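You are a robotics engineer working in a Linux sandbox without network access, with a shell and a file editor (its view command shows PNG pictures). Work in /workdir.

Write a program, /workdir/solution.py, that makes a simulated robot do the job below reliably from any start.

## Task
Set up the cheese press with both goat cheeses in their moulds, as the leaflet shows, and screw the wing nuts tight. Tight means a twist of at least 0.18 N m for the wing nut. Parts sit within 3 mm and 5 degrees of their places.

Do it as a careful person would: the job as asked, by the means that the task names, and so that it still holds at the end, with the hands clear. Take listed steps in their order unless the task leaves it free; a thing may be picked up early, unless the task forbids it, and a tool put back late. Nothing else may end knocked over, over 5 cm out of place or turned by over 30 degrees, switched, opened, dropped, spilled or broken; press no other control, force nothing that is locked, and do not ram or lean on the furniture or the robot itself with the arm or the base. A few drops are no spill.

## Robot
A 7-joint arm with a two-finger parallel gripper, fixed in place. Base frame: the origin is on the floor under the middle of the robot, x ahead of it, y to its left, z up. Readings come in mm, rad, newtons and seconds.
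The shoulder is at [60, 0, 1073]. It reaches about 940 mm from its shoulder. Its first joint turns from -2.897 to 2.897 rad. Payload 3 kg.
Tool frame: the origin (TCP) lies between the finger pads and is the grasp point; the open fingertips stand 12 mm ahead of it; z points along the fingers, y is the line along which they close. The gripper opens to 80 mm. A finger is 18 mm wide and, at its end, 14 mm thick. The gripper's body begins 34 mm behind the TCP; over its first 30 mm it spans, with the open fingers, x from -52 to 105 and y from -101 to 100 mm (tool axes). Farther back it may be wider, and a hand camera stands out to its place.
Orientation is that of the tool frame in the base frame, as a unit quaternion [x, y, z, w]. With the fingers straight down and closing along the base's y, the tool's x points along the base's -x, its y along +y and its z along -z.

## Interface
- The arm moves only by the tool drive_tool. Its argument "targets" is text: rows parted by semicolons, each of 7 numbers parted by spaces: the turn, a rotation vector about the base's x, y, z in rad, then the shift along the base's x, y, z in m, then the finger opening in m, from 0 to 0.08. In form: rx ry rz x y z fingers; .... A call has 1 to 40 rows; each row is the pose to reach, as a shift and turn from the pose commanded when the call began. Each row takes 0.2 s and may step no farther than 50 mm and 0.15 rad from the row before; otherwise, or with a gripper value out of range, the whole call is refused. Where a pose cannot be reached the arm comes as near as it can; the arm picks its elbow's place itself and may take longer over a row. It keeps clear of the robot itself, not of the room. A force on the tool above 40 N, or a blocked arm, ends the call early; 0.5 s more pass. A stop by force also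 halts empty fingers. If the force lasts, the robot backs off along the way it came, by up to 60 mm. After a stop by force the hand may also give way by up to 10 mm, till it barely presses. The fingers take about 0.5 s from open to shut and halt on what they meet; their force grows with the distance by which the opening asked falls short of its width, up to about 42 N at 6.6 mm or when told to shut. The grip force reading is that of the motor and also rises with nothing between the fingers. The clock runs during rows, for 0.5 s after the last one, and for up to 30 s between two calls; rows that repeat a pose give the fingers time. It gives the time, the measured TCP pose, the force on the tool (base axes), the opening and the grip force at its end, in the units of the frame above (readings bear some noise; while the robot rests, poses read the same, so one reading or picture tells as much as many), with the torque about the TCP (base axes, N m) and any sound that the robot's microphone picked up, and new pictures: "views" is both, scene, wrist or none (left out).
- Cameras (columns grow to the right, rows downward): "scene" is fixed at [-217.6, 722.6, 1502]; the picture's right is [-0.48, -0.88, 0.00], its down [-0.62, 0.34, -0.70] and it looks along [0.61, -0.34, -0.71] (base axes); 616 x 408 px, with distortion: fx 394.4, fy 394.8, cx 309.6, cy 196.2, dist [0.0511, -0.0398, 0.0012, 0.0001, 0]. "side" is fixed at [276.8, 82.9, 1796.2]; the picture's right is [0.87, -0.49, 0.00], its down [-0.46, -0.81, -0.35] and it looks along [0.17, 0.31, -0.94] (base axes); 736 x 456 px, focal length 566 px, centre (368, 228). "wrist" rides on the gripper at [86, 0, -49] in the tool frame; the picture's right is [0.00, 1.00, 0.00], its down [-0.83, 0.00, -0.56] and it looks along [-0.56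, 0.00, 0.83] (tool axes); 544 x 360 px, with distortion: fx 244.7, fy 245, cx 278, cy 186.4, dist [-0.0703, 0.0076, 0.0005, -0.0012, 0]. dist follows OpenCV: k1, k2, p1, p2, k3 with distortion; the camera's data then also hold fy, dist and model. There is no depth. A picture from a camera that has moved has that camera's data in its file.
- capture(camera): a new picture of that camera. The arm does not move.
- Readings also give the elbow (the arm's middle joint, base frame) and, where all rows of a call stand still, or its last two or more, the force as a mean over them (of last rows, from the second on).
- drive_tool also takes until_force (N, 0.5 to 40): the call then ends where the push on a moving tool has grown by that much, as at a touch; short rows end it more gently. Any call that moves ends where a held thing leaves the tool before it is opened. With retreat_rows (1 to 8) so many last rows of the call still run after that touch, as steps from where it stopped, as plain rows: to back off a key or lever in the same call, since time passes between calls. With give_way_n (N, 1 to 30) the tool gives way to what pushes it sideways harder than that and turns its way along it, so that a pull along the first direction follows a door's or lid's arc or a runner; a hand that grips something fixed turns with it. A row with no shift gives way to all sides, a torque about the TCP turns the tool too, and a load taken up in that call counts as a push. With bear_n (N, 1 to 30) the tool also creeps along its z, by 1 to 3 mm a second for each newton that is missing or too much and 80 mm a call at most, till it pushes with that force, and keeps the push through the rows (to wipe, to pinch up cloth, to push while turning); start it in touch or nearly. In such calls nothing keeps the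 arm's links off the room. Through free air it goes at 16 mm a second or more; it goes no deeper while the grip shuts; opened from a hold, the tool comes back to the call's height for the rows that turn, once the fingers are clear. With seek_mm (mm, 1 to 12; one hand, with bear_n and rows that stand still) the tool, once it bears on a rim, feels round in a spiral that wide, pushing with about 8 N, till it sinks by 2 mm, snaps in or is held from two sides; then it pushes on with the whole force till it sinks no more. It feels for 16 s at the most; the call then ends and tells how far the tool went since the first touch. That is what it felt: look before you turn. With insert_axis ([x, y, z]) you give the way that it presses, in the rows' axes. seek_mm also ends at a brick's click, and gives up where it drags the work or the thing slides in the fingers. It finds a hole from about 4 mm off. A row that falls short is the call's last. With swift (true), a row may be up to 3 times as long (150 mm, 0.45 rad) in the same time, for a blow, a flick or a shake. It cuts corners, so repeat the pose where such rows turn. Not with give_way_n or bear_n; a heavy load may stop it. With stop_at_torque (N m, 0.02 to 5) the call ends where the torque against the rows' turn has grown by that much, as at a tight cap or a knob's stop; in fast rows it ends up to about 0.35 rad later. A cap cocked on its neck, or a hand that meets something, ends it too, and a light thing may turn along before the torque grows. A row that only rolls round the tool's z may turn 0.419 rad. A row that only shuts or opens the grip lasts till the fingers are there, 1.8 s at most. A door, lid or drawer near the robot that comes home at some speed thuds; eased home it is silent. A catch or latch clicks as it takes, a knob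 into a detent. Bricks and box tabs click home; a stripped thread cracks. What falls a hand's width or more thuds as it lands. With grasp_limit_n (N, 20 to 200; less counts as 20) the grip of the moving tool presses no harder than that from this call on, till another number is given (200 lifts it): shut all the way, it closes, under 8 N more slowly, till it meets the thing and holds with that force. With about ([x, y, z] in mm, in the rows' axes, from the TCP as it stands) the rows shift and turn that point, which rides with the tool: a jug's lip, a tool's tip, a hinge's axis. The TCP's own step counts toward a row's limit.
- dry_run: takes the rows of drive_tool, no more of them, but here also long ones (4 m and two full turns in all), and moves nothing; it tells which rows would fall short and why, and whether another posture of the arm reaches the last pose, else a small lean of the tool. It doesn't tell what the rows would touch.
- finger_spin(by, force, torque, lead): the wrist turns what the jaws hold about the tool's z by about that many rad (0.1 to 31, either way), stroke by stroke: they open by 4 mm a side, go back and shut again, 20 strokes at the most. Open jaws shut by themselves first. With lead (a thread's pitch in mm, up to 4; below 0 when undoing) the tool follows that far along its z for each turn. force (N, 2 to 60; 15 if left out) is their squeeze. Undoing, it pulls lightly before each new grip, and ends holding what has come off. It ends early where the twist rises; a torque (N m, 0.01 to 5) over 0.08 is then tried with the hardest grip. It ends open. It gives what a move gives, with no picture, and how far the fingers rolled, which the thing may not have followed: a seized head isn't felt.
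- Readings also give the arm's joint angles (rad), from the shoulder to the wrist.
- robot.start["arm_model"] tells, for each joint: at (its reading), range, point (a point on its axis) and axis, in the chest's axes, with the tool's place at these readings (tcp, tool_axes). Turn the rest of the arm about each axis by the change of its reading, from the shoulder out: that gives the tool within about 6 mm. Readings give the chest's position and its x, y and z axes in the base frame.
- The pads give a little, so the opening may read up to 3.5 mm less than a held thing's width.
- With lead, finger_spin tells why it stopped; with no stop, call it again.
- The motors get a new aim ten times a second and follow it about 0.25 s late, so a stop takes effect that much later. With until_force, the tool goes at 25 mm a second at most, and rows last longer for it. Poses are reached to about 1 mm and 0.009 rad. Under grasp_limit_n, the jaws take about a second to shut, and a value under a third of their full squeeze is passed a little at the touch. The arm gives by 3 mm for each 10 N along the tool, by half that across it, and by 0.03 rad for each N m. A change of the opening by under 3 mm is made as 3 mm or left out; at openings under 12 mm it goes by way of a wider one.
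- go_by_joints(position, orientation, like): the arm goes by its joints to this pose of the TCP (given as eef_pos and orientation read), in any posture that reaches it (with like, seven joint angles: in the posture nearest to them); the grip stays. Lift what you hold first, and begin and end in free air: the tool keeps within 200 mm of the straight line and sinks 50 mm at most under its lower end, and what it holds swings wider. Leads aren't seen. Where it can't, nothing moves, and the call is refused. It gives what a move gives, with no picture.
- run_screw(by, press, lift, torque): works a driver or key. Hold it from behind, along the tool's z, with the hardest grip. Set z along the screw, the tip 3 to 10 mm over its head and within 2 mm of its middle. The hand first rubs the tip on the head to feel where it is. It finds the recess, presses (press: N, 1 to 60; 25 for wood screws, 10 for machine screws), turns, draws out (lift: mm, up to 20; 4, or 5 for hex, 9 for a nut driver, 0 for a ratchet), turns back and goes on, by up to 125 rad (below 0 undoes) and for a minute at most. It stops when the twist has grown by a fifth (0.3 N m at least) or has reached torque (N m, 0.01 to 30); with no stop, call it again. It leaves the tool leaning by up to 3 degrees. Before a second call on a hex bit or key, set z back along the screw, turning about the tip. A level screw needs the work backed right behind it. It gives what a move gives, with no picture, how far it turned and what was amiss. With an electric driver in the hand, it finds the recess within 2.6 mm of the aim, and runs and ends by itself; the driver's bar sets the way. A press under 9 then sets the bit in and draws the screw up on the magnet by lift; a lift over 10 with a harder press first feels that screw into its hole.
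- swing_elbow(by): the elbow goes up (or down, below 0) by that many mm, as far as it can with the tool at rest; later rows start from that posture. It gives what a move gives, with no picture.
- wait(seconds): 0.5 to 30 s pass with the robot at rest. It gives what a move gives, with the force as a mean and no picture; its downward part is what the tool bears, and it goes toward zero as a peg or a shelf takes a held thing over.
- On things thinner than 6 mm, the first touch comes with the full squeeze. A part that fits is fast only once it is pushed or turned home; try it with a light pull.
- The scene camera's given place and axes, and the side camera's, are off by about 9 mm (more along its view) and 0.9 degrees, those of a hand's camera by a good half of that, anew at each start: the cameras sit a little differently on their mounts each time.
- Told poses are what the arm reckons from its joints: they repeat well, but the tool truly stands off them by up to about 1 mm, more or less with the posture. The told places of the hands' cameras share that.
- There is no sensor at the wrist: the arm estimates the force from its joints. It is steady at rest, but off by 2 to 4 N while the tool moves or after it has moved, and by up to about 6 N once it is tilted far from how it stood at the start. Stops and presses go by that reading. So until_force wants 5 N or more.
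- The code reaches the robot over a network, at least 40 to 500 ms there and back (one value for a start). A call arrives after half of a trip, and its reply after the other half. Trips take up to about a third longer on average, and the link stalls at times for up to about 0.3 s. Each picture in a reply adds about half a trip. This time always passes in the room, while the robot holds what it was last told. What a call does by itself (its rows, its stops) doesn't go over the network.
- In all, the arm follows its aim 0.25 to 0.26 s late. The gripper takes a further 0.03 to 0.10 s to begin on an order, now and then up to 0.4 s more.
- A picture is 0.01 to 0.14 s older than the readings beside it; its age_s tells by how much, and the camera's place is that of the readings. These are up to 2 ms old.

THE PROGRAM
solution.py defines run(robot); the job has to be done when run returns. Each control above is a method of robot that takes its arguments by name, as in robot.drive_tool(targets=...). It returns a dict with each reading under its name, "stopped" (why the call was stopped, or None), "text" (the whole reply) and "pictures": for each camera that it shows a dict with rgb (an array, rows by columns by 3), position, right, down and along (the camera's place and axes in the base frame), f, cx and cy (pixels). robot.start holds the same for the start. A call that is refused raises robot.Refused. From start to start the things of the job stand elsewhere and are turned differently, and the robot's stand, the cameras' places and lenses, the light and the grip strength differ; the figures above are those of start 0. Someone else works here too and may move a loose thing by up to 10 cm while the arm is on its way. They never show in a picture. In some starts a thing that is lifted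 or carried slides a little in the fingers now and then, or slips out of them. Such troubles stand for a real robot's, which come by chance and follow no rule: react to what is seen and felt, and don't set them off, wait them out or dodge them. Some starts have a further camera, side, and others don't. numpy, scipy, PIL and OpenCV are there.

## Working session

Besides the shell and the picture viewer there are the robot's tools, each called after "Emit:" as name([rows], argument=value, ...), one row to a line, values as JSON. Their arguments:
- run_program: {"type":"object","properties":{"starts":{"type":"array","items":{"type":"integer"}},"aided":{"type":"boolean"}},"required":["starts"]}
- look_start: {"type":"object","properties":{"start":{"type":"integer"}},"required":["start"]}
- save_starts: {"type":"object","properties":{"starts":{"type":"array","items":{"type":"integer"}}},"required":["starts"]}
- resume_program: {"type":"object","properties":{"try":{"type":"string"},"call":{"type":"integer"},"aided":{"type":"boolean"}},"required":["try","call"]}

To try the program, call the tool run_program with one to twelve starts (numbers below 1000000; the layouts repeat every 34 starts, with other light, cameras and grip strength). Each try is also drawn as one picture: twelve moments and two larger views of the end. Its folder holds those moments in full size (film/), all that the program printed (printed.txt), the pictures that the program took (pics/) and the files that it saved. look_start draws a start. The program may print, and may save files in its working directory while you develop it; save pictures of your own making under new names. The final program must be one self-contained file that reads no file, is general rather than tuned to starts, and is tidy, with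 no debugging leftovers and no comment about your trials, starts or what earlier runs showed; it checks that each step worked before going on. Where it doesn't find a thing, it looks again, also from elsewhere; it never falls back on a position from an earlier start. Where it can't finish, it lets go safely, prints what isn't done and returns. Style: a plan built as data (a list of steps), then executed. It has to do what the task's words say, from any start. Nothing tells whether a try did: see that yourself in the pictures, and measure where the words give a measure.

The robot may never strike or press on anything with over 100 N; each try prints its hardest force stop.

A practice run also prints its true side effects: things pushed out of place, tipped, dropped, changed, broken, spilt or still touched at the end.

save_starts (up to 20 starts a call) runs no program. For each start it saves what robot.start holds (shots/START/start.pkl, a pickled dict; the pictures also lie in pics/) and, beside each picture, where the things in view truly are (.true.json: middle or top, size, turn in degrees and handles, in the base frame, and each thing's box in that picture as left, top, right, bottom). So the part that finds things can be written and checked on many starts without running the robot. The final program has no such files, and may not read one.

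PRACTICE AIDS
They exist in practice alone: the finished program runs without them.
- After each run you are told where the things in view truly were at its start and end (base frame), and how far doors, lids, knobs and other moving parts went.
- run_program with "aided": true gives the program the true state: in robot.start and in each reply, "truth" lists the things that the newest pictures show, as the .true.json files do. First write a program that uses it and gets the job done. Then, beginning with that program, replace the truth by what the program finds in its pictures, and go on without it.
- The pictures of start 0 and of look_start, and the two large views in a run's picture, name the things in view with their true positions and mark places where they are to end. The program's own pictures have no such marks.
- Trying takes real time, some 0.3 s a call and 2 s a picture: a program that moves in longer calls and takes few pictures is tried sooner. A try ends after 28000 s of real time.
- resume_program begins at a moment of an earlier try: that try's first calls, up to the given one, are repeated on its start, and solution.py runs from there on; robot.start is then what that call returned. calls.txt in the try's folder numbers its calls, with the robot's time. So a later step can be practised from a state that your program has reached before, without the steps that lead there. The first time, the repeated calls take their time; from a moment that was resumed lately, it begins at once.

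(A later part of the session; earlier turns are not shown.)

Emit:
run_program(starts=[152,153,154,155,156,157,158,159,160,161,162,163], aided=false)

```text
start 152: the program ran to its end; ended at 972 s after 348 calls; force stops 0; side effects: none; picture: runs/045_start152/film.png
truly, at the start (base frame, mm): cheese press base middle [611.0, -137.0, 802.0], turned -98.0 degrees; whey pan middle [607.0, 73.0, 757.0], turned 175.0 degrees; cheese mould middle [625.0, 187.0, 775.0], turned -170.0 degrees; fresh goat cheese middle [556.0, -340.0, 765.0], turned -90.0 degrees; wooden follower middle [657.0, -329.0, 768.0], turned -47.0 degrees; cheese mould middle [623.0, 303.0, 773.0], turned -118.0 degrees; fresh goat cheese middle [556.0, -430.0, 765.0], turned -90.0 degrees; wooden follower middle [639.0, -430.0, 768.0], turned -90.0 degrees; pressure bar middle [737.0, 162.0, 763.0], turned -90.0 degrees; wing nut middle [717.0, -430.0, 757.0], turned 134.0 degrees; wing nut middle [737.0, -306.0, 757.0], turned -74.0 degrees; mould board middle [642.0, 161.0, 748.0], turned -90.0 degrees
truly, at the end (base frame, mm): cheese press base middle [610.0, -137.0, 802.0], turned -98.0 degrees; whey pan middle [611.0, -137.0, 764.0], turned -98.0 degrees; cheese mould middle [616.0, -95.0, 786.0], turned 62.0 degrees; fresh goat cheese middle [616.0, -95.0, 780.0], turned -83.0 degrees; wooden follower middle [616.0, -96.0, 817.0], turned -16.0 degrees; cheese mould middle [605.0, -178.0, 786.0], turned -109.0 degrees; fresh goat cheese middle [606.0, -178.0, 780.0], turned 106.0 degrees; wooden follower middle [606.0, -178.0, 817.0], turned 114.0 degrees; pressure bar middle [611.0, -137.0, 844.0], turned -98.0 degrees; wing nut middle [597.0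, -238.0, 862.0], turned 118.0 degrees; wing nut middle [624.0, -36.0, 864.0], turned -167.0 degrees; cheese press leaflet middle [898.0, -149.0, 873.0], turned -90.0 degrees; curd board middle [631.0, -384.0, 744.0], turned -90.0 degrees; mould board middle [642.0, 161.0, 748.0], turned -90.0 degrees
The nut took a twist of 0.44 N m.
The nut took a twist of 0.51 N m.
The press is set up and both nuts are tight.

start 153: the program ran to its end; ended at 932 s after 302 calls; force stops 0; side effects: none; picture: runs/045_start153/film.png
truly, at the start (base frame, mm): cheese press base middle [467.0, 425.0, 802.0], turned -45.0 degrees; whey pan middle [253.0, 554.0, 757.0], turned 114.0 degrees; cheese mould middle [266.0, 722.0, 775.0], turned -44.0 degrees; fresh goat cheese middle [638.0, 392.0, 761.0], turned -141.0 degrees; wooden follower middle [738.0, 382.0, 768.0], turned -34.0 degrees; cheese mould middle [356.0, 628.0, 775.0], turned -64.0 degrees; fresh goat cheese middle [662.0, 195.0, 765.0], turned -45.0 degrees; wooden follower middle [718.0, 268.0, 768.0], turned 165.0 degrees; pressure bar middle [313.0, 764.0, 763.0], turned 134.0 degrees; wing nut middle [808.0, 336.0, 749.0], turned -13.0 degrees; wing nut middle [645.0, 292.0, 757.0], turned 132.0 degrees
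truly, at the end (base frame, mm): cheese press base middle [467.0, 425.0, 802.0], turned -45.0 degrees; whey pan middle [467.0, 425.0, 764.0], turned 135.0 degrees; cheese mould middle [497.0, 396.0, 786.0], turned -176.0 degrees; fresh goat cheese middle [497.0, 396.0, 780.0], turned 180.0 degrees; wooden follower middle [497.0, 396.0, 817.0], turned 128.0 degrees; cheese mould middle [438.0, 455.0, 786.0], turned 106.0 degrees; fresh goat cheese middle [438.0, 455.0, 780.0], turned 145.0 degrees; wooden follower middle [438.0, 455.0, 817.0], turned -156.0 degrees; pressure bar middle [468.0, 425.0, 844.0], turned 135.0 degrees; wing nut middle [539.0, 352.0, 863.0], turned -46.0 degrees; wing nut middle [395.0, 497.0, 863.0], turned -9.0 degrees; cheese press leaflet middle [645.0, 700.0, 873.0], turned -47.0 degrees; mould board middle [293.0, 671.0, 748.0], turned -44.0 degrees; curd board middle [684.0, 280.0, 744.0], turned -45.0 degrees
The nut took a twist of 0.42 N m.
The nut took a twist of 0.45 N m.
The press is set up and both nuts are tight.

start 154: the program ran to its end; ended at 923 s after 342 calls; force stops 0; side effects: none; picture: runs/045_start154/film.png
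truly, at the start (base frame, mm): cheese press base middle [543.0, 100.0, 802.0], turned -92.0 degrees; whey pan middle [467.0, 320.0, 757.0], turned 161.0 degrees; cheese mould middle [591.0, 534.0, 775.0], turned -162.0 degrees; fresh goat cheese middle [506.0, -90.0, 765.0], turned -90.0 degrees; wooden follower middle [679.0, -107.0, 768.0], turned -14.0 degrees; cheese mould middle [620.0, 375.0, 775.0], turned 1.0 degrees; fresh goat cheese middle [592.0, -172.0, 765.0], turned -155.0 degrees; wooden follower middle [579.0, -80.0, 768.0], turned -54.0 degrees; pressure bar middle [686.0, 405.0, 763.0], turned -90.0 degrees; wing nut middle [655.0, -28.0, 750.0], turned 131.0 degrees; wing nut middle [660.0, -291.0, 749.0], turned 102.0 degrees; curd board middle [581.0, -135.0, 744.0], turned -90.0 degrees
truly, at the end (base frame, mm): cheese press base middle [543.0, 99.0, 802.0], turned -92.0 degrees; whey pan middle [543.0, 99.0, 764.0], turned 88.0 degrees; cheese mould middle [541.0, 58.0, 786.0], turned -170.0 degrees; fresh goat cheese middle [544.0, 140.0, 780.0], turned -77.0 degrees; wooden follower middle [541.0, 58.0, 817.0], turned 120.0 degrees; cheese mould middle [543.0, 141.0, 786.0], turned 119.0 degrees; fresh goat cheese middle [540.0, 57.0, 780.0], turned 1.0 degrees; wooden follower middle [544.0, 141.0, 817.0], turned 31.0 degrees; pressure bar middle [544.0, 99.0, 844.0], turned -92.0 degrees; wing nut middle [546.0, 201.0, 863.0], turned 42.0 degrees; wing nut middle [539.0, -3.0, 862.0], turned -136.0 degrees; cheese press leaflet middle [849.0, 126.0, 873.0], turned -87.0 degrees; curd board middle [582.0, -139.0, 744.0], turned -91.0 degrees; mould board middle [591.0, 405.0, 748.0], turned -90.0 degrees
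Trying to set a wing nut on the right rod: the hand was stopped on its way (stopped in row 21: the held thing left the tool; the commanded pose is now the measured one).
Looking for the nut again.
The nut stuck 3 mm above its place.
The nut stuck 3 mm above its place.
The nut stuck 4 mm above its place.
The nut took a twist of 0.49 N m.
The nut took a twist of 0.46 N m.
The press is set up and both nuts are tight.

start 155: the program ran to its end; ended at 928 s after 316 calls; force stops 0; side effects: none; picture: runs/045_start155/film.png
truly, at the start (base frame, mm): cheese press base middle [561.0, 363.0, 802.0], turned -41.0 degrees; whey pan middle [326.0, 471.0, 757.0], turned -62.0 degrees; cheese mould middle [354.0, 622.0, 775.0], turned -99.0 degrees; fresh goat cheese middle [669.0, 188.0, 765.0], turned -45.0 degrees; wooden follower middle [776.0, 235.0, 768.0], turned -21.0 degrees; cheese mould middle [467.0, 534.0, 775.0], turned 98.0 degrees; fresh goat cheese middle [733.0, 124.0, 765.0], turned -45.0 degrees; wooden follower middle [872.0, 175.0, 765.0], turned -69.0 degrees; pressure bar middle [465.0, 661.0, 763.0], turned -41.0 degrees; wing nut middle [825.0, 127.0, 749.0], turned 114.0 degrees; wing nut middle [909.0, 239.0, 749.0], turned -27.0 degrees
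truly, at the end (base frame, mm): cheese press base middle [561.0, 363.0, 802.0], turned -40.0 degrees; whey pan middle [561.0, 363.0, 764.0], turned -40.0 degrees; cheese mould middle [593.0, 337.0, 786.0], turned -39.0 degrees; fresh goat cheese middle [528.0, 389.0, 780.0], turned -17.0 degrees; wooden follower middle [529.0, 390.0, 817.0], turned 148.0 degrees; cheese mould middle [529.0, 390.0, 786.0], turned 27.0 degrees; fresh goat cheese middle [594.0, 336.0, 780.0], turned 95.0 degrees; wooden follower middle [593.0, 336.0, 817.0], turned -170.0 degrees; pressure bar middle [560.0, 363.0, 844.0], turned -41.0 degrees; wing nut middle [483.0, 429.0, 863.0], turned -114.0 degrees; wing nut middle [638.0, 297.0, 863.0], turned -26.0 degrees; curd board middle [754.0, 209.0, 744.0], turned -45.0 degrees; cheese press leaflet middle [778.0, 578.0, 873.0], turned -45.0 degrees; mould board middle [374.0, 600.0, 748.0], turned -46.0 degrees
The nut took a twist of 0.44 N m.
The nut took a twist of 0.42 N m.
The press is set up and both nuts are tight.

start 156: the program ran to its end; ended at 1026 s after 368 calls; force stops 0; side effects: none; picture: runs/045_start156/film.png
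truly, at the start (base frame, mm): cheese press base middle [600.0, -25.0, 802.0], turned -90.0 degrees; whey pan middle [501.0, 206.0, 756.0], turned 176.0 degrees; cheese mould middle [659.0, 310.0, 775.0], turned -90.0 degrees; fresh goat cheese middle [556.0, -240.0, 765.0], turned -90.0 degrees; wooden follower middle [748.0, -172.0, 764.0], turned -177.0 degrees; cheese mould middle [663.0, 219.0, 775.0], turned -26.0 degrees; fresh goat cheese middle [625.0, -368.0, 765.0], turned 139.0 degrees; wooden follower middle [675.0, -268.0, 768.0], turned 92.0 degrees; pressure bar middle [777.0, 331.0, 754.0], turned 112.0 degrees; wing nut middle [619.0, -187.0, 756.0], turned 120.0 degrees; wing nut middle [710.0, -352.0, 757.0], turned -60.0 degrees; curd board middle [631.0, -285.0, 744.0], turned -90.0 degrees
truly, at the end (base frame, mm): cheese press base middle [601.0, -26.0, 802.0], turned -90.0 degrees; whey pan middle [601.0, -26.0, 764.0], turned 91.0 degrees; cheese mould middle [601.0, -67.0, 786.0], turned -140.0 degrees; fresh goat cheese middle [602.0, 16.0, 780.0], turned -68.0 degrees; wooden follower middle [602.0, -68.0, 817.0], turned -90.0 degrees; cheese mould middle [602.0, 16.0, 786.0], turned 121.0 degrees; fresh goat cheese middle [601.0, -68.0, 780.0], turned -109.0 degrees; wooden follower middle [601.0, 17.0, 817.0], turned 29.0 degrees; pressure bar middle [601.0, -25.0, 844.0], turned -90.0 degrees; wing nut middle [602.0, -128.0, 862.0], turned 59.0 degrees; wing nut middle [600.0, 76.0, 863.0], turned 54.0 degrees; cheese press leaflet middle [895.0, -25.0, 873.0], turned -90.0 degrees; curd board middle [630.0, -321.0, 744.0], turned -83.0 degrees; mould board middle [641.0, 255.0, 748.0], turned -90.0 degrees
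Trying to set a wing nut on the left rod: the nut has slipped in the fingers.
Looking for the nut again.
Looking for the nut again.
The nut took a twist of 0.43 N m.
The nut took a twist of 0.45 N m.
The press is set up and both nuts are tight.

start 157: the program ran to its end; ended at 873 s after 326 calls; force stops 0; side effects: none; picture: runs/045_start157/film.png
truly, at the start (base frame, mm): cheese press base middle [538.0, -179.0, 802.0], turned -85.0 degrees; whey pan middle [451.0, 65.0, 756.0], turned 35.0 degrees; cheese mould middle [582.0, 233.0, 775.0], turned -3.0 degrees; fresh goat cheese middle [506.0, -390.0, 765.0], turned -90.0 degrees; wooden follower middle [589.0, -390.0, 768.0], turned -90.0 degrees; cheese mould middle [609.0, 50.0, 775.0], turned -90.0 degrees; fresh goat cheese middle [506.0, -480.0, 765.0], turned -90.0 degrees; wooden follower middle [610.0, -521.0, 768.0], turned 51.0 degrees; pressure bar middle [686.0, 105.0, 763.0], turned -90.0 degrees; wing nut middle [658.0, -357.0, 757.0], turned -149.0 degrees; wing nut middle [687.0, -527.0, 757.0], turned -45.0 degrees; curd board middle [581.0, -435.0, 744.0], turned -90.0 degrees
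truly, at the end (base frame, mm): cheese press base middle [538.0, -179.0, 802.0], turned -85.0 degrees; whey pan middle [538.0, -178.0, 764.0], turned -85.0 degrees; cheese mould middle [542.0, -220.0, 786.0], turned 8.0 degrees; fresh goat cheese middle [535.0, -136.0, 780.0], turned 129.0 degrees; wooden follower middle [536.0, -136.0, 817.0], turned -81.0 degrees; cheese mould middle [535.0, -136.0, 786.0], turned -84.0 degrees; fresh goat cheese middle [543.0, -221.0, 780.0], turned -48.0 degrees; wooden follower middle [542.0, -221.0, 817.0], turned 106.0 degrees; pressure bar middle [539.0, -179.0, 844.0], turned -85.0 degrees; wing nut middle [530.0, -77.0, 863.0], turned -132.0 degrees; wing nut middle [547.0, -281.0, 863.0], turned -84.0 degrees; cheese press leaflet middle [857.0, -189.0, 873.0], turned -90.0 degrees; mould board middle [591.0, 105.0, 748.0], turned -90.0 degrees; curd board middle [581.0, -435.0, 744.0], turned -90.0 degrees
Trying to set the pan on the base: the pan can't be put down as it is held.
Looking for the pan again.
Trying to put a follower on the right cheese: the hand was stopped on its way (stopped in row 4: the held thing left the tool; the commanded pose is now the measured one).
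Looking for the follower again.
The nut took a twist of 0.42 N m.
The nut took a twist of 0.47 N m.
The press is set up and both nuts are tight.

start 158: the program ran to its end; ended at 1310 s after 444 calls; force stops 1, the hardest at 40 N; side effects: none; picture: runs/045_start158/film.png
truly, at the start (base frame, mm): cheese press base middle [550.0, 6.0, 802.0], turned -94.0 degrees; whey pan middle [503.0, 266.0, 757.0], turned 96.0 degrees; cheese mould middle [612.0, 445.0, 774.0], turned -5.0 degrees; fresh goat cheese middle [579.0, -297.0, 765.0], turned -1.0 degrees; wooden follower middle [589.0, -190.0, 768.0], turned -90.0 degrees; cheese mould middle [612.0, 197.0, 775.0], turned -28.0 degrees; fresh goat cheese middle [506.0, -280.0, 765.0], turned -90.0 degrees; wooden follower middle [657.0, -341.0, 765.0], turned -137.0 degrees; pressure bar middle [686.0, 305.0, 763.0], turned -90.0 degrees; wing nut middle [692.0, -191.0, 757.0], turned 105.0 degrees; wing nut middle [707.0, -270.0, 749.0], turned 8.0 degrees; curd board middle [581.0, -235.0, 744.0], turned -90.0 degrees; cheese press leaflet middle [857.0, 37.0, 873.0], turned -90.0 degrees; mould board middle [591.0, 305.0, 748.0], turned -90.0 degrees
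truly, at the end (base frame, mm): cheese press base middle [549.0, 6.0, 802.0], turned -94.0 degrees; whey pan middle [549.0, 6.0, 764.0], turned 87.0 degrees; cheese mould middle [546.0, -36.0, 786.0], turned 10.0 degrees; fresh goat cheese middle [546.0, -35.0, 780.0], turned -157.0 degrees; wooden follower middle [547.0, -37.0, 817.0], turned 144.0 degrees; cheese mould middle [552.0, 49.0, 786.0], turned -117.0 degrees; fresh goat cheese middle [552.0, 50.0, 780.0], turned -50.0 degrees; wooden follower middle [553.0, 49.0, 817.0], turned -96.0 degrees; pressure bar middle [550.0, 6.0, 844.0], turned -94.0 degrees; wing nut middle [542.0, -95.0, 863.0], turned -91.0 degrees; wing nut middle [556.0, 108.0, 863.0], turned 11.0 degrees; cheese press leaflet middle [857.0, 37.0, 873.0], turned -90.0 degrees; curd board middle [578.0, -236.0, 744.0], turned -90.0 degrees; mould board middle [591.0, 305.0, 748.0], turned -90.0 degrees
Trying to put a follower on the left cheese: the hand was stopped on its way (stopped in row 15: the held thing left the tool; the commanded pose is now the measured one).
Looking for the follower again.
Trying to put a follower on the left cheese: the hand was stopped on its way (stopped in row 4: the held thing left the tool; the commanded pose is now the measured one).
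Looking for the follower again.
Trying to put a follower on the left cheese: the hand was stopped on its way (stopped in row 5: the held thing left the tool; the commanded pose is now the measured one).
Looking for the follower again.
Trying to set a wing nut on the left rod: the fingers closed to 0 mm on the nut, not to 44 mm.
Trying to set a wing nut on the left rod: the hand was stopped on its way (stopped in row 24: the held thing left the tool; the commanded pose is now the measured one).
Looking for the nut again.
Trying to set a wing nut on the left rod: the hand was stopped on its way (stopped in row 4: the held thing left the tool; the commanded pose is now the measured one).
Looking for the nut again.
Trying to set a wing nut on the left rod: the nut can't be put down as it now sits in the fingers.
Looking for the nut again.
The nut took a twist of 0.63 N m.
The nut took a twist of 0.46 N m.
The press is set up and both nuts are tight.

start 159: the program ran to its end; ended at 1145 s after 384 calls; force stops 0; side effects: none; picture: runs/045_start159/film.png
truly, at the start (base frame, mm): cheese press base middle [533.0, 119.0, 802.0], turned -94.0 degrees; whey pan middle [486.0, 508.0, 757.0], turned 71.0 degrees; cheese mould middle [509.0, 336.0, 775.0], turned 43.0 degrees; fresh goat cheese middle [663.0, -174.0, 765.0], turned -2.0 degrees; wooden follower middle [670.0, -243.0, 765.0], turned -80.0 degrees; cheese mould middle [617.0, 339.0, 775.0], turned 165.0 degrees; fresh goat cheese middle [506.0, -180.0, 765.0], turned -90.0 degrees; wooden follower middle [599.0, -206.0, 768.0], turned 171.0 degrees; pressure bar middle [686.0, 405.0, 763.0], turned -90.0 degrees; wing nut middle [698.0, -28.0, 749.0], turned -34.0 degrees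; wing nut middle [574.0, -44.0, 757.0], turned 1.0 degrees; curd board middle [581.0, -135.0, 744.0], turned -90.0 degrees
truly, at the end (base frame, mm): cheese press base middle [533.0, 119.0, 802.0], turned -94.0 degrees; whey pan middle [533.0, 119.0, 764.0], turned 86.0 degrees; cheese mould middle [536.0, 161.0, 786.0], turned 12.0 degrees; fresh goat cheese middle [530.0, 77.0, 780.0], turned -161.0 degrees; wooden follower middle [531.0, 78.0, 817.0], turned 116.0 degrees; cheese mould middle [530.0, 78.0, 786.0], turned -48.0 degrees; fresh goat cheese middle [537.0, 161.0, 780.0], turned 126.0 degrees; wooden follower middle [536.0, 161.0, 817.0], turned -63.0 degrees; pressure bar middle [534.0, 119.0, 844.0], turned -94.0 degrees; wing nut middle [540.0, 221.0, 863.0], turned -84.0 degrees; wing nut middle [526.0, 17.0, 863.0], turned -113.0 degrees; cheese press leaflet middle [858.0, 164.0, 873.0], turned -91.0 degrees; mould board middle [591.0, 405.0, 748.0], turned -90.0 degrees; curd board middle [581.0, -135.0, 744.0], turned -90.0 degrees
Trying to put a cheese into the right mould: the cheese did not come up as it was held.
Looking for the cheese again.
Trying to set a wing nut on the left rod: the hand was stopped on its way (stopped in row 6: the held thing left the tool; the commanded pose is now the measured one).
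Looking for the nut again.
Trying to set a wing nut on the right rod: the hand was stopped on its way (stopped in row 14: the held thing left the tool; the commanded pose is now the measured one).
Looking for the nut again.
Moving the nut to where it can be taken.
Looking for the nut again.
Moving the nut to where it can be taken.
The nut took a twist of 0.48 N m.
The nut took a twist of 0.60 N m.
The press is set up and both nuts are tight.

start 160: the program ran to its end; ended at 854 s after 294 calls; force stops 0; side effects: none; picture: runs/045_start160/film.png
truly, at the start (base frame, mm): cheese press base middle [532.0, -84.0, 802.0], turned -86.0 degrees; whey pan middle [460.0, 140.0, 756.0], turned -97.0 degrees; cheese mould middle [533.0, 289.0, 775.0], turned 36.0 degrees; fresh goat cheese middle [689.0, -252.0, 765.0], turned -86.0 degrees; wooden follower middle [596.0, -263.0, 768.0], turned 84.0 degrees; cheese mould middle [565.0, 125.0, 775.0], turned -140.0 degrees; fresh goat cheese middle [517.0, -394.0, 765.0], turned -87.0 degrees; wooden follower middle [605.0, -432.0, 768.0], turned 150.0 degrees; pressure bar middle [686.0, 205.0, 763.0], turned -90.0 degrees; wing nut middle [609.0, -342.0, 757.0], turned 1.0 degrees; wing nut middle [525.0, -461.0, 752.0], turned -165.0 degrees; mould board middle [591.0, 205.0, 748.0], turned -90.0 degrees
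truly, at the end (base frame, mm): cheese press base middle [532.0, -84.0, 802.0], turned -86.0 degrees; whey pan middle [532.0, -83.0, 764.0], turned 94.0 degrees; cheese mould middle [536.0, -126.0, 786.0], turned -8.0 degrees; fresh goat cheese middle [536.0, -127.0, 780.0], turned 14.0 degrees; wooden follower middle [530.0, -41.0, 817.0], turned -85.0 degrees; cheese mould middle [530.0, -42.0, 786.0], turned 54.0 degrees; fresh goat cheese middle [530.0, -42.0, 780.0], turned -92.0 degrees; wooden follower middle [535.0, -127.0, 817.0], turned -72.0 degrees; pressure bar middle [533.0, -85.0, 844.0], turned -86.0 degrees; wing nut middle [526.0, 18.0, 863.0], turned -63.0 degrees; wing nut middle [539.0, -186.0, 863.0], turned -76.0 degrees; cheese press leaflet middle [847.0, -90.0, 873.0], turned -88.0 degrees; mould board middle [591.0, 205.0, 748.0], turned -90.0 degrees; curd board middle [589.0, -345.0, 744.0], turned -87.0 degrees
The nut took a twist of 0.43 N m.
The nut took a twist of 0.49 N m.
The press is set up and both nuts are tight.

start 161: the program ran to its end; ended at 970 s after 330 calls; force stops 0; side effects: none; picture: runs/045_start161/film.png
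truly, at the start (base frame, mm): cheese press base middle [582.0, 16.0, 802.0], turned -93.0 degrees; whey pan middle [561.0, 305.0, 757.0], turned -90.0 degrees; cheese mould middle [671.0, 403.0, 775.0], turned 8.0 degrees; fresh goat cheese middle [556.0, -190.0, 765.0], turned -90.0 degrees; wooden follower middle [638.0, -204.0, 768.0], turned -19.0 degrees; cheese mould middle [659.0, 250.0, 775.0], turned -90.0 degrees; fresh goat cheese middle [556.0, -280.0, 765.0], turned -90.0 degrees; wooden follower middle [639.0, -280.0, 768.0], turned -90.0 degrees; pressure bar middle [734.0, 236.0, 763.0], turned 92.0 degrees; wing nut middle [720.0, -126.0, 749.0], turned -129.0 degrees; wing nut middle [701.0, -233.0, 757.0], turned -89.0 degrees; curd board middle [631.0, -235.0, 744.0], turned -90.0 degrees; mould board middle [641.0, 305.0, 748.0], turned -90.0 degrees
truly, at the end (base frame, mm): cheese press base middle [582.0, 16.0, 802.0], turned -93.0 degrees; whey pan middle [582.0, 17.0, 764.0], turned -93.0 degrees; cheese mould middle [580.0, -25.0, 786.0], turned -27.0 degrees; fresh goat cheese middle [585.0, 59.0, 780.0], turned 74.0 degrees; wooden follower middle [585.0, 58.0, 817.0], turned 144.0 degrees; cheese mould middle [584.0, 58.0, 786.0], turned -115.0 degrees; fresh goat cheese middle [580.0, -25.0, 780.0], turned -102.0 degrees; wooden follower middle [581.0, -24.0, 817.0], turned -137.0 degrees; pressure bar middle [583.0, 15.0, 844.0], turned 87.0 degrees; wing nut middle [587.0, 118.0, 863.0], turned -25.0 degrees; wing nut middle [577.0, -86.0, 863.0], turned -79.0 degrees; cheese press leaflet middle [902.0, 33.0, 873.0], turned -86.0 degrees; mould board middle [641.0, 305.0, 748.0], turned -90.0 degrees; curd board middle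 [631.0, -235.0, 744.0], turned -90.0 degrees
Trying to put a cheese into the right mould: the cheese is not where it was.
Looking for the cheese again.
The nut took a twist of 0.43 N m.
The nut took a twist of 0.49 N m.
The press is set up and both nuts are tight.

start 162: the program ran to its end; ended at 985 s after 331 calls; force stops 1, the hardest at 40 N; side effects: none; picture: runs/045_start162/film.png
truly, at the start (base frame, mm): cheese press base middle [481.0, 444.0, 802.0], turned -38.0 degrees; whey pan middle [173.0, 626.0, 757.0], turned -108.0 degrees; cheese mould middle [458.0, 637.0, 775.0], turned -45.0 degrees; fresh goat cheese middle [598.0, 259.0, 765.0], turned -45.0 degrees; wooden follower middle [789.0, 357.0, 765.0], turned 150.0 degrees; cheese mould middle [272.0, 726.0, 775.0], turned -124.0 degrees; fresh goat cheese middle [662.0, 195.0, 765.0], turned -45.0 degrees; wooden follower middle [720.0, 254.0, 768.0], turned -45.0 degrees; pressure bar middle [349.0, 758.0, 763.0], turned 137.0 degrees; wing nut middle [667.0, 395.0, 757.0], turned -167.0 degrees; wing nut middle [807.0, 252.0, 749.0], turned -54.0 degrees
truly, at the end (base frame, mm): cheese press base middle [481.0, 444.0, 802.0], turned -38.0 degrees; whey pan middle [482.0, 444.0, 764.0], turned -38.0 degrees; cheese mould middle [449.0, 471.0, 786.0], turned 106.0 degrees; fresh goat cheese middle [449.0, 471.0, 780.0], turned 172.0 degrees; wooden follower middle [515.0, 419.0, 817.0], turned 19.0 degrees; cheese mould middle [514.0, 418.0, 786.0], turned -151.0 degrees; fresh goat cheese middle [514.0, 418.0, 780.0], turned -4.0 degrees; wooden follower middle [449.0, 472.0, 817.0], turned 122.0 degrees; pressure bar middle [482.0, 445.0,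 844.0], turned 142.0 degrees; wing nut middle [401.0, 507.0, 863.0], turned -70.0 degrees; wing nut middle [561.0, 381.0, 863.0], turned -124.0 degrees; cheese press leaflet middle [686.0, 656.0, 873.0], turned -43.0 degrees; mould board middle [308.0, 669.0, 748.0], turned -45.0 degrees; curd board middle [683.0, 280.0, 744.0], turned -45.0 degrees
Looking for the follower again.
Trying to set a wing nut on the right rod: the fingers closed to 65 mm on the nut, not to 45 mm.
The nut took a twist of 0.42 N m.
The nut took a twist of 0.47 N m.
The press is set up and both nuts are tight.

start 163: the program ran to its end; ended at 1024 s after 348 calls; force stops 0; side effects: none; picture: runs/045_start163/film.png
truly, at the start (base frame, mm): cheese press base middle [588.0, -135.0, 802.0], turned -87.0 degrees; whey pan middle [571.0, 200.0, 757.0], turned 92.0 degrees; cheese mould middle [659.0, 210.0, 775.0], turned -90.0 degrees; fresh goat cheese middle [556.0, -340.0, 765.0], turned -90.0 degrees; wooden follower middle [716.0, -298.0, 768.0], turned -48.0 degrees; cheese mould middle [499.0, 63.0, 772.0], turned -153.0 degrees; fresh goat cheese middle [556.0, -430.0, 765.0], turned -90.0 degrees; wooden follower middle [647.0, -497.0, 765.0], turned 98.0 degrees; pressure bar middle [736.0, 155.0, 763.0], turned -90.0 degrees; wing nut middle [765.0, -371.0, 749.0], turned 19.0 degrees; wing nut middle [738.0, -456.0, 757.0], turned -163.0 degrees; curd board middle [631.0, -385.0, 744.0], turned -90.0 degrees
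truly, at the end (base frame, mm): cheese press base middle [588.0, -135.0, 802.0], turned -87.0 degrees; whey pan middle [589.0, -136.0, 764.0], turned -87.0 degrees; cheese mould middle [591.0, -178.0, 786.0], turned 175.0 degrees; fresh goat cheese middle [585.0, -93.0, 780.0], turned 96.0 degrees; wooden follower middle [585.0, -94.0, 817.0], turned -43.0 degrees; cheese mould middle [585.0, -93.0, 786.0], turned 133.0 degrees; fresh goat cheese middle [591.0, -179.0, 780.0], turned 55.0 degrees; wooden follower middle [592.0, -178.0, 817.0], turned -73.0 degrees; pressure bar middle [589.0, -136.0, 844.0], turned 93.0 degrees; wing nut middle [582.0, -34.0, 863.0], turned 6.0 degrees; wing nut middle [594.0, -237.0, 862.0], turned -172.0 degrees; cheese press leaflet middle [890.0, -37.0, 873.0], turned -88.0 degrees; curd board middle [632.0, -386.0, 744.0], turned -90.0 degrees; mould board middle [641.0, 155.0, 748.0], turned -90.0 degrees
Moving the pan to where it can be taken.
Looking for the pan again.
The nut took a twist of 0.48 N m.
The nut took a twist of 0.48 N m.
The press is set up and both nuts are tight.
```

```bash
cd /workdir && wc -l src/*.py && ls runs 2>/dev/null | tail -5; ls
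```

```text
  161 src/a_geom.py
  221 src/b_view.py
   66 src/c_shapes.py
  201 src/d_find.py
  158 src/e_arm.py
  144 src/f_room.py
  230 src/g_bench.py
   93 src/h_grips.py
  286 src/i_moves.py
   88 src/j_screw.py
  168 src/k_job.py
   44 src/z_run.py
 1860 total
045_start159
045_start160
045_start161
045_start162
045_start163
build.sh
cover.sh
dev
mk.sh
mkfull.sh
mkrest.sh
pics
runs
shots
solution.py
src
start0
tmp
```

```bash
cd /workdir && cat src/i_moves.py
```

```text
# ---------------------------------------------------------------- picking up and putting down

class Goal:
    """Where a part is to go.

    seats(): the poses that will do, which follow the guides as these are seen afresh; drop: how far above its seat
    the part may be let go; slack: how far above it may come to rest; press and force: how far and hard it is pushed."""

    def __init__(self, seats, guides=(), drop=0.0, slack=3.0, press=6.0, force=8.0):
        self.seats, self.guides = seats, guides
        self.drop, self.slack, self.press, self.force = drop, slack, press, force


class Mover:
    """Carries one part at a time."""
    SHIFTS = [(0, 0, 0), (0, 0, 0), (1.5, 0, 0), (-1.5, 0, 0), (0, 1.5, 0), (0, -1.5, 0)]
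    BATCH = 400

    def __init__(self, bench):
        self.bench, self.hand = bench, bench.hand
        self.held = self.in_hand = self.width = self.lay = None

    def strain(self, tools, opening, relief):
        """A cost for each tool pose: low where there is room and the joints are free, infinite where it can't be."""
        if len(tools) > self.BATCH:
            halves = tools[:len(tools) // 2], tools[len(tools) // 2:]
            return np.concatenate([self.strain(half, opening, relief) for half in halves])
        costs = np.full(len(tools), np.inf)
        fingers = relief.finger_room(tools, opening) if tools else []
        fit_for = [i for i, tool in enumerate(tools) if fingers[i] >= 1.5 and tool.R[2, 2] < 0.2]
        if fit_for:
            joints, slack, room = relief.postures(self.hand.arm, [tools[i] for i in fit_for])
            roll_left = np.minimum(joints - self.hand.arm.low, self.hand.arm.high - joints)[:, 6]
            cost = 6 / fingers[fit_for] + 15 / room.clip(1) + 0.35 / slack.clip(0.01, 0.8) + (joints[:, 4] / 1.8) ** 6
            costs[fit_for] = np.where((room >= 4.5) & (slack > 0.03) & (roll_left > 0.3), cost, np.inf)
        return costs

    def landings(self, seats, in_hand, width, relief, drop):
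        """The seats open to a part so held, cheapest first, each as its cost, index and tool pose for letting go."""
        tools = [seat @ in_hand.inv() for seat in seats]
        rises = (relief.shortfall(finger_points(tools, width + RELEASE)) + 2).clip(0, drop)
        tools = [tool.shifted(Z * rise) for tool, rise in zip(tools, rises)]
        costs = self.strain(tools, width + RELEASE, relief) + rises / 10
        return [(costs[i], i, tools[i]) for i in np.argsort(costs) if costs[i] < np.inf]

    def choose(self, thing, goals):
        """The first of the goals that can be reached, if any, and the grip that serves best to take the thing there."""
        around, without = self.bench.relief(), self.bench.relief(thing)
        every = sorted(grips_for(thing, without), key=lambda grip: grip.cost)
        for goal in goals:
            best, choice, seats = np.inf, None, goal.seats()
            grips = [grip for grip in every if seats and not (goal.guides and grip.makeshift)]
            while grips and grips[0].cost + 4 < best:
                batch, grips = grips[:self.BATCH], grips[self.BATCH:]
                costs = self.strain([thing.pose @ g.pose for g in batch], [g.opening for g in batch], around)
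                costs += [grip.cost for grip in batch]
                for i in np.argsort(costs)[:100]:
                    if costs[i] + 2 < best:
                        landings = self.landings(seats, batch[i].pose.inv(), batch[i].width, without, goal.drop)
                        if landings and costs[i] + landings[0][0] < best:
                            best, choice = costs[i] + landings[0][0], batch[i]
            if choice:
                return goal, choice
        return None, None

    def escapes(self, thing, relief):
        """Shifts along the ground that are open to a part, each with how easily it could be taken afterward."""
        points, centre = thing.pose(thing.shape.skin), thing.centre()
        for way in (turn(Z, bearing) @ X for bearing in range(0, 360, 15)):
            ground = relief.heights(points + way * np.arange(0, 70, 10)[:, None, None])[..., 0]
            buried = (ground > points[:, 2] + 4).mean(1)
            shift = way * 10 * (np.argmax(np.r_[buried > buried[0] + 0.02, True]) - 1)
            before, after = (np.hypot(*(p - self.hand.arm.shoulder)[:2]) for p in (centre, centre + shift))
            across = abs(way @ thing.pose.R[:, 2]) > 0.9 or not on_edge(thing)
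            if shift @ way > 25 and after <= max(before, 760) and across:
                pinches = [pinch(*(centre + shift - 10 * way)[:2], points[:, 2].min() + 4, yaw, pitch)
                           for yaw in range(0, 360, 20) for pitch in range(-45, 46, 15)]
                yield shift, np.sqrt(np.isfinite(self.strain(pinches, 40, relief)).mean())

    def shoves(self, thing, around, without):
        """Ways to move a part with the shut fingers, as cost, first pose, shift and whether they drag it by its top."""
        points, centre = thing.pose(thing.shape.skin), thing.centre()
        tips = [pinch(*centre[:2], 0, yaw, pitch) for yaw in range(0, 360, 15) for pitch in (0, -15, -25, 20, 35, 50)]
        for (shift, ease), ahead in product(self.escapes(thing, without), (None, 0, 8, 16)):
            way, drag = unit(shift), ahead is not None
            in_line = points[np.abs((points - centre) @ np.cross(Z, way)) < 14]
            behind = ((in_line - centre) @ way).min(initial=0) - 22
            tools = [tip.shifted(way * (ahead if drag else behind)) for tip in tips]
            fingers = finger_points(tools, 0)
            lowest = np.max([without.shortfall(fingers + shift * t) for t in np.linspace(0, 1, 7)], axis=0) + 3
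            if drag:
                heights = around.shortfall(fingers) + 2
                fit_for = (heights > lowest + 2) & (thing.kind != "cheese")
            else:
                heights, fit_for = lowest, (lowest < points[:, 2].max() - 5) & (not on_edge(thing))
            tools = [tool.shifted(Z * height) for tool, height, ok in zip(tools, heights, fit_for) if ok]
            costs = self.strain(tools, 0, around) + self.strain([tool.shifted(shift) for tool in tools], 0, without)
            for tool, cost in zip(tools, costs):
                cost += (10 + ahead / 2 if drag else (tool.p[2] - centre[2]) / 3) - 60 * ease
                yield cost, tool, shift, drag

    def shove(self, thing):
        """Move a part that the fingers can't take to where they have more room, or tip over a bar that is on edge."""
        hand, bench = self.hand, self.bench
        around = bench.relief()
        cost, tool, shift, drag = min(self.shoves(thing, around, bench.relief(thing)), key=lambda way: way[0],
                                      default=[np.inf] * 4)
        if cost == np.inf:
            raise Setback(f"the {thing.kind} lies where the fingers can't take it")
        print(f"Moving the {thing.kind} to where it can be taken.")
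        bench.go(Pose(tool.R, (*tool.p[:2], thing.pose(thing.shape.skin)[:, 2].max() + 35)), around, opening=0.0)
        bench.review(thing)
        if not hand.line(tool, 8, until_force=8):
            if drag:
                hand.line(tool.shifted(-Z * 9), 0.6, until_force=6)
                hand.line(hand.pose.shifted(-Z * 2.5), 0.5)
            hand.line(hand.pose.shifted(shift), 4, until_force=12)
        way = unit(shift)
        thing.pose = thing.pose.shifted(way * max((hand.pose.p - tool.p) @ way - 10, 0))
        hand.line(hand.pose.shifted(Z * 4 if drag else -way * 4), settle=0)
        hand.line(hand.pose.shifted(Z * 45), 12)

    def slide(self, thing, shift):
        """Move a seated mould or cheese a little, with the fingertips resting lightly on its rim or its top."""
        hand, relief = self.hand, self.bench.relief()
        height, opening, give = (MOULD_H, 40.0, 0.5) if thing.kind == "mould" else (CHEESE_H, 0.0, 0.0)
        x, y, top = thing.pose(Z * height) - shift / 2
        tools = [pinch(x, y, top + 4, yaw, pitch) for yaw in range(0, 360, 15) for pitch in range(-30, 31, 10)]
        costs = self.strain(tools, opening, relief) + [(angle(tool.R[:, 2], -Z) / 12) ** 2 for tool in tools]
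        if costs.min() == np.inf:
            raise Setback(f"the fingers can't reach the top of the {thing.kind}")
        tool = tools[costs.argmin()]
        self.bench.go(tool.shifted(Z * 35), relief, opening=opening)
        if not hand.line(tool, 8, until_force=6):
            hand.line(tool.shifted(-Z * 9), 0.4, until_force=5)
            hand.line(hand.pose.shifted(-Z * 1.2), 0.4)
            hand.line(hand.pose.shifted(shift + give * unit(shift)), 1.0, until_force=8)
        hand.line(hand.pose.shifted(Z * 45), 10)

    def rest(self, thing, attitudes):
        """The goal of lying in a clearing in one of the attitudes; on its side, with its top toward the robot."""
        relief, seats = self.bench.relief(thing), []
        for spot, R, yaw in product(self.bench.clearings(thing, relief), attitudes, range(-60, 121, 30)):
            R = turn(Z, self.hand.arm.azimuth(spot) + 180 - heading(R[:, 2]) + yaw) @ R
            seat = Pose(R, spot - np.r_[(R @ thing.shape.centre)[:2], (thing.shape.corners @ R[2]).min()])
            enough = len(seats) >= max(36, 7 * len(attitudes))
            if not enough and relief.heights(seat(thing.shape.skin)).max() < spot[2] + 2.5:
                seats.append(seat)
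        return Goal(lambda: seats, drop=8.0, slack=8.0)

    def take(self, thing, grip):
        """Pick the thing up. Fingertips that have to be just over the ground feel for it first."""
        hand, bench = self.hand, self.bench
        tool = thing.pose @ grip.pose
        rise = thing.pose(thing.shape.corners)[:, 2].max() + 14 - finger_points([tool], grip.opening)[..., 2].min()
        bench.go(tool.shifted(Z * rise), opening=grip.opening)
        bench.review(thing)
        tool = thing.pose @ grip.pose
        low = bench.relief(thing).shortfall(finger_points([tool], grip.opening))[0] > -2.5
        above, short = tool.shifted(Z * (rise - 3)), tool.shifted(Z * 2 * low)
        stopped = hand.drive(between(hand.pose, above, 10) + between(above, short, 10) + [short], until_force=8)
        bench.views = []
        if low and not stopped:
            hand.line(tool.shifted(-Z * 5), 0.35, until_force=6)
            hand.line(Pose(tool.R, (*tool.p[:2], hand.pose.p[2] + 0.8)))
        if hand.pose.p[2] > tool.p[2] + 3:
            raise Setback(f"the fingers met something on their way down to the {thing.kind}")
        self.squeeze(thing.kind, grip.width)
        if hand.width < 1 or not (grip.makeshift or -4.5 < hand.width - grip.width < 2.5):
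            raise Setback(f"the fingers closed to {hand.width:.0f} mm on the {thing.kind}, not to {grip.width:.0f} mm")
        self.held, self.width, self.in_hand, self.lay = thing, hand.width, hand.pose.inv() @ thing.pose, thing.pose.R
        bench.things.remove(thing)
        stopped = hand.line(hand.pose.shifted(Z * 20), 6)
        if stopped or not self.holding():
            raise Setback(f"the {thing.kind} did not come up as it was held")

    def squeeze(self, kind, width):
        """Soft cheese is held with a few newtons, the thin mould with half the force."""
        if kind != "cheese":
            self.hand.grip(0, grasp_limit_n=20 if kind == "mould" else 200)
            return
        for short in (2.3, 3.0):
            self.hand.drive([self.hand.pose] * 4, [width + 4] + [width - short] * 3)
            if self.hand.reply["gripper_force"] > 2.5:
                return
        raise Setback("the fingers feel no cheese between them")

    def gripping(self):
        return self.hand.reply["gripper_force"] > 1 and self.hand.width > 1

    def holding(self):
        """Whether the part is between the fingers, and by the faces at which it was taken."""
        return self.gripping() and self.hand.width > self.width - 5

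    def examine(self):
        """See from the latest picture how the held part sits in the fingers, where it may have slid."""
        thing, views = self.held, [self.hand.look()]
        thing.pose = expected = self.hand.pose @ self.in_hand
        fit([thing], views, (), (3, 2, 1.4, 1, 1), hold=8)
        best = support(thing, views)[0]
        for x, z, pitch in np.ndindex(3, 4, 3):
            if best < 0.62:
                slid = self.hand.pose @ Pose(turn(Y, 12 * pitch - 12), (6 * x - 6, 0, 5 * z - 5)) @ self.hand.pose.inv()
                trial = Thing(thing.kind, slid @ expected)
                fit([trial], views, (), (5, 4, 3, 2, 1.4, 1, 1), hold=2)
                share = support(trial, views)[0]
                if share > best + 0.05:
                    thing.pose, best = trial.pose, share
        if best < 0.4 or not self.holding():
            raise Setback(f"the {thing.kind} has slipped in the fingers")
        self.in_hand = self.hand.pose.inv() @ thing.pose

    def carry(self, goal, clearance):
        """Bring the held part over the best of the goal's seats; tell which that is, and the tool's pose there."""
        relief, load = self.bench.relief(), self.in_hand(self.held.shape.points)
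        for _, index, tool in self.landings(goal.seats(), self.in_hand, self.width, relief, goal.drop)[:8]:
            hover = tool.shifted(Z * (max(relief.shortfall(tool(load), 4), 0) + clearance))
            if route(self.hand, hover, relief, load):
                self.bench.go(hover, relief, load)
                return index, tool
        raise Setback(f"the {self.held.kind} can't be put down as it is held")

    def put(self, goal):
        """Lower the held part onto its seat, trying anew where it sticks, and let it go."""
        hand, bench, thing = self.hand, self.bench, self.held
        index, _ = self.carry(goal, 8)
        for shift in self.SHIFTS:
            self.examine()
            for guide in goal.guides:
                bench.review(guide, 20, [thing])
            seat = goal.seats()[index]
            landings = self.landings([seat], self.in_hand, self.width, bench.relief(), goal.drop)
            if not landings:
                raise Setback(f"the {thing.kind} can't be put down as it now sits in the fingers")
            tool = landings[0][2].shifted(np.array(shift))
            above = tool.shifted(Z * max(hand.pose.p[2] - tool.p[2], 3))
            near, home = tool.shifted(Z * 5), tool.shifted(-Z * goal.press)
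            hand.line(above, 8, settle=0)
            hand.drive(between(above, near, 8) + between(near, home, 1.2), until_force=goal.force)
            if goal.slack < hand.pose.p[2] - tool.p[2] < 6 and self.holding():
                hand.line(home, 0.6, until_force=goal.force + 4)
            if hand.pose.p[2] - tool.p[2] < goal.slack:
                return self.let_go(seat)
            if not self.holding():
                raise Setback(f"the {thing.kind} left the fingers short of its place")
            print(f"The {thing.kind} stuck {hand.pose.p[2] - tool.p[2]:.0f} mm above its place.")
            hand.line(above, 8, views="wrist")
            bench.views = [hand.look()]
        for guide in goal.guides:
            guide.quality = min(guide.quality, Thing.DOUBTFUL)
        raise Setback(f"the {thing.kind} does not go down into its place")

    def let_go(self, seat):
        hand, thing = self.hand, self.held
        hand.grip(self.width + RELEASE + 2)
        thing.pose, self.held = seat, None
        self.bench.things.append(thing)
        hand.line(hand.pose.shifted(Z * 45), 12, views="wrist")
        self.bench.views = [hand.look()]

    def set_aside(self):
        """Lower the held part till it touches: in a clearing or, if none can be reached, where it is."""
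        hand = self.hand
        try:
            self.carry(self.rest(self.held, [self.lay, (hand.pose @ self.in_hand).R]), 25)
        except Setback as setback:
            print(f"While setting it aside: {setback}.")
        if self.gripping():
            lowest = np.vstack([finger_points([hand.pose], hand.width)[0], hand.pose(BODY_SKIN)])[:, 2].min()
            hand.line(hand.pose.shifted(Z * (self.bench.table_z + 2 - lowest)), 1.0, until_force=7)

    def recover(self):
        """After a setback, set down what is still held and bring the empty hand up."""
        hand, thing = self.hand, self.held
        try:
            if thing and self.gripping():
                self.set_aside()
        finally:
            if thing:
                thing.pose, thing.quality, self.held = hand.pose @ self.in_hand, 0.0, None
                thing.pose.p[2] = self.bench.table_z
                self.bench.things.append(thing)
            hand.grip(max(hand.width + RELEASE, 30))
        hand.line(hand.pose.shifted(Z * np.clip(self.bench.table_z + 150 - hand.pose.p[2], 1, 60)), 12)
```

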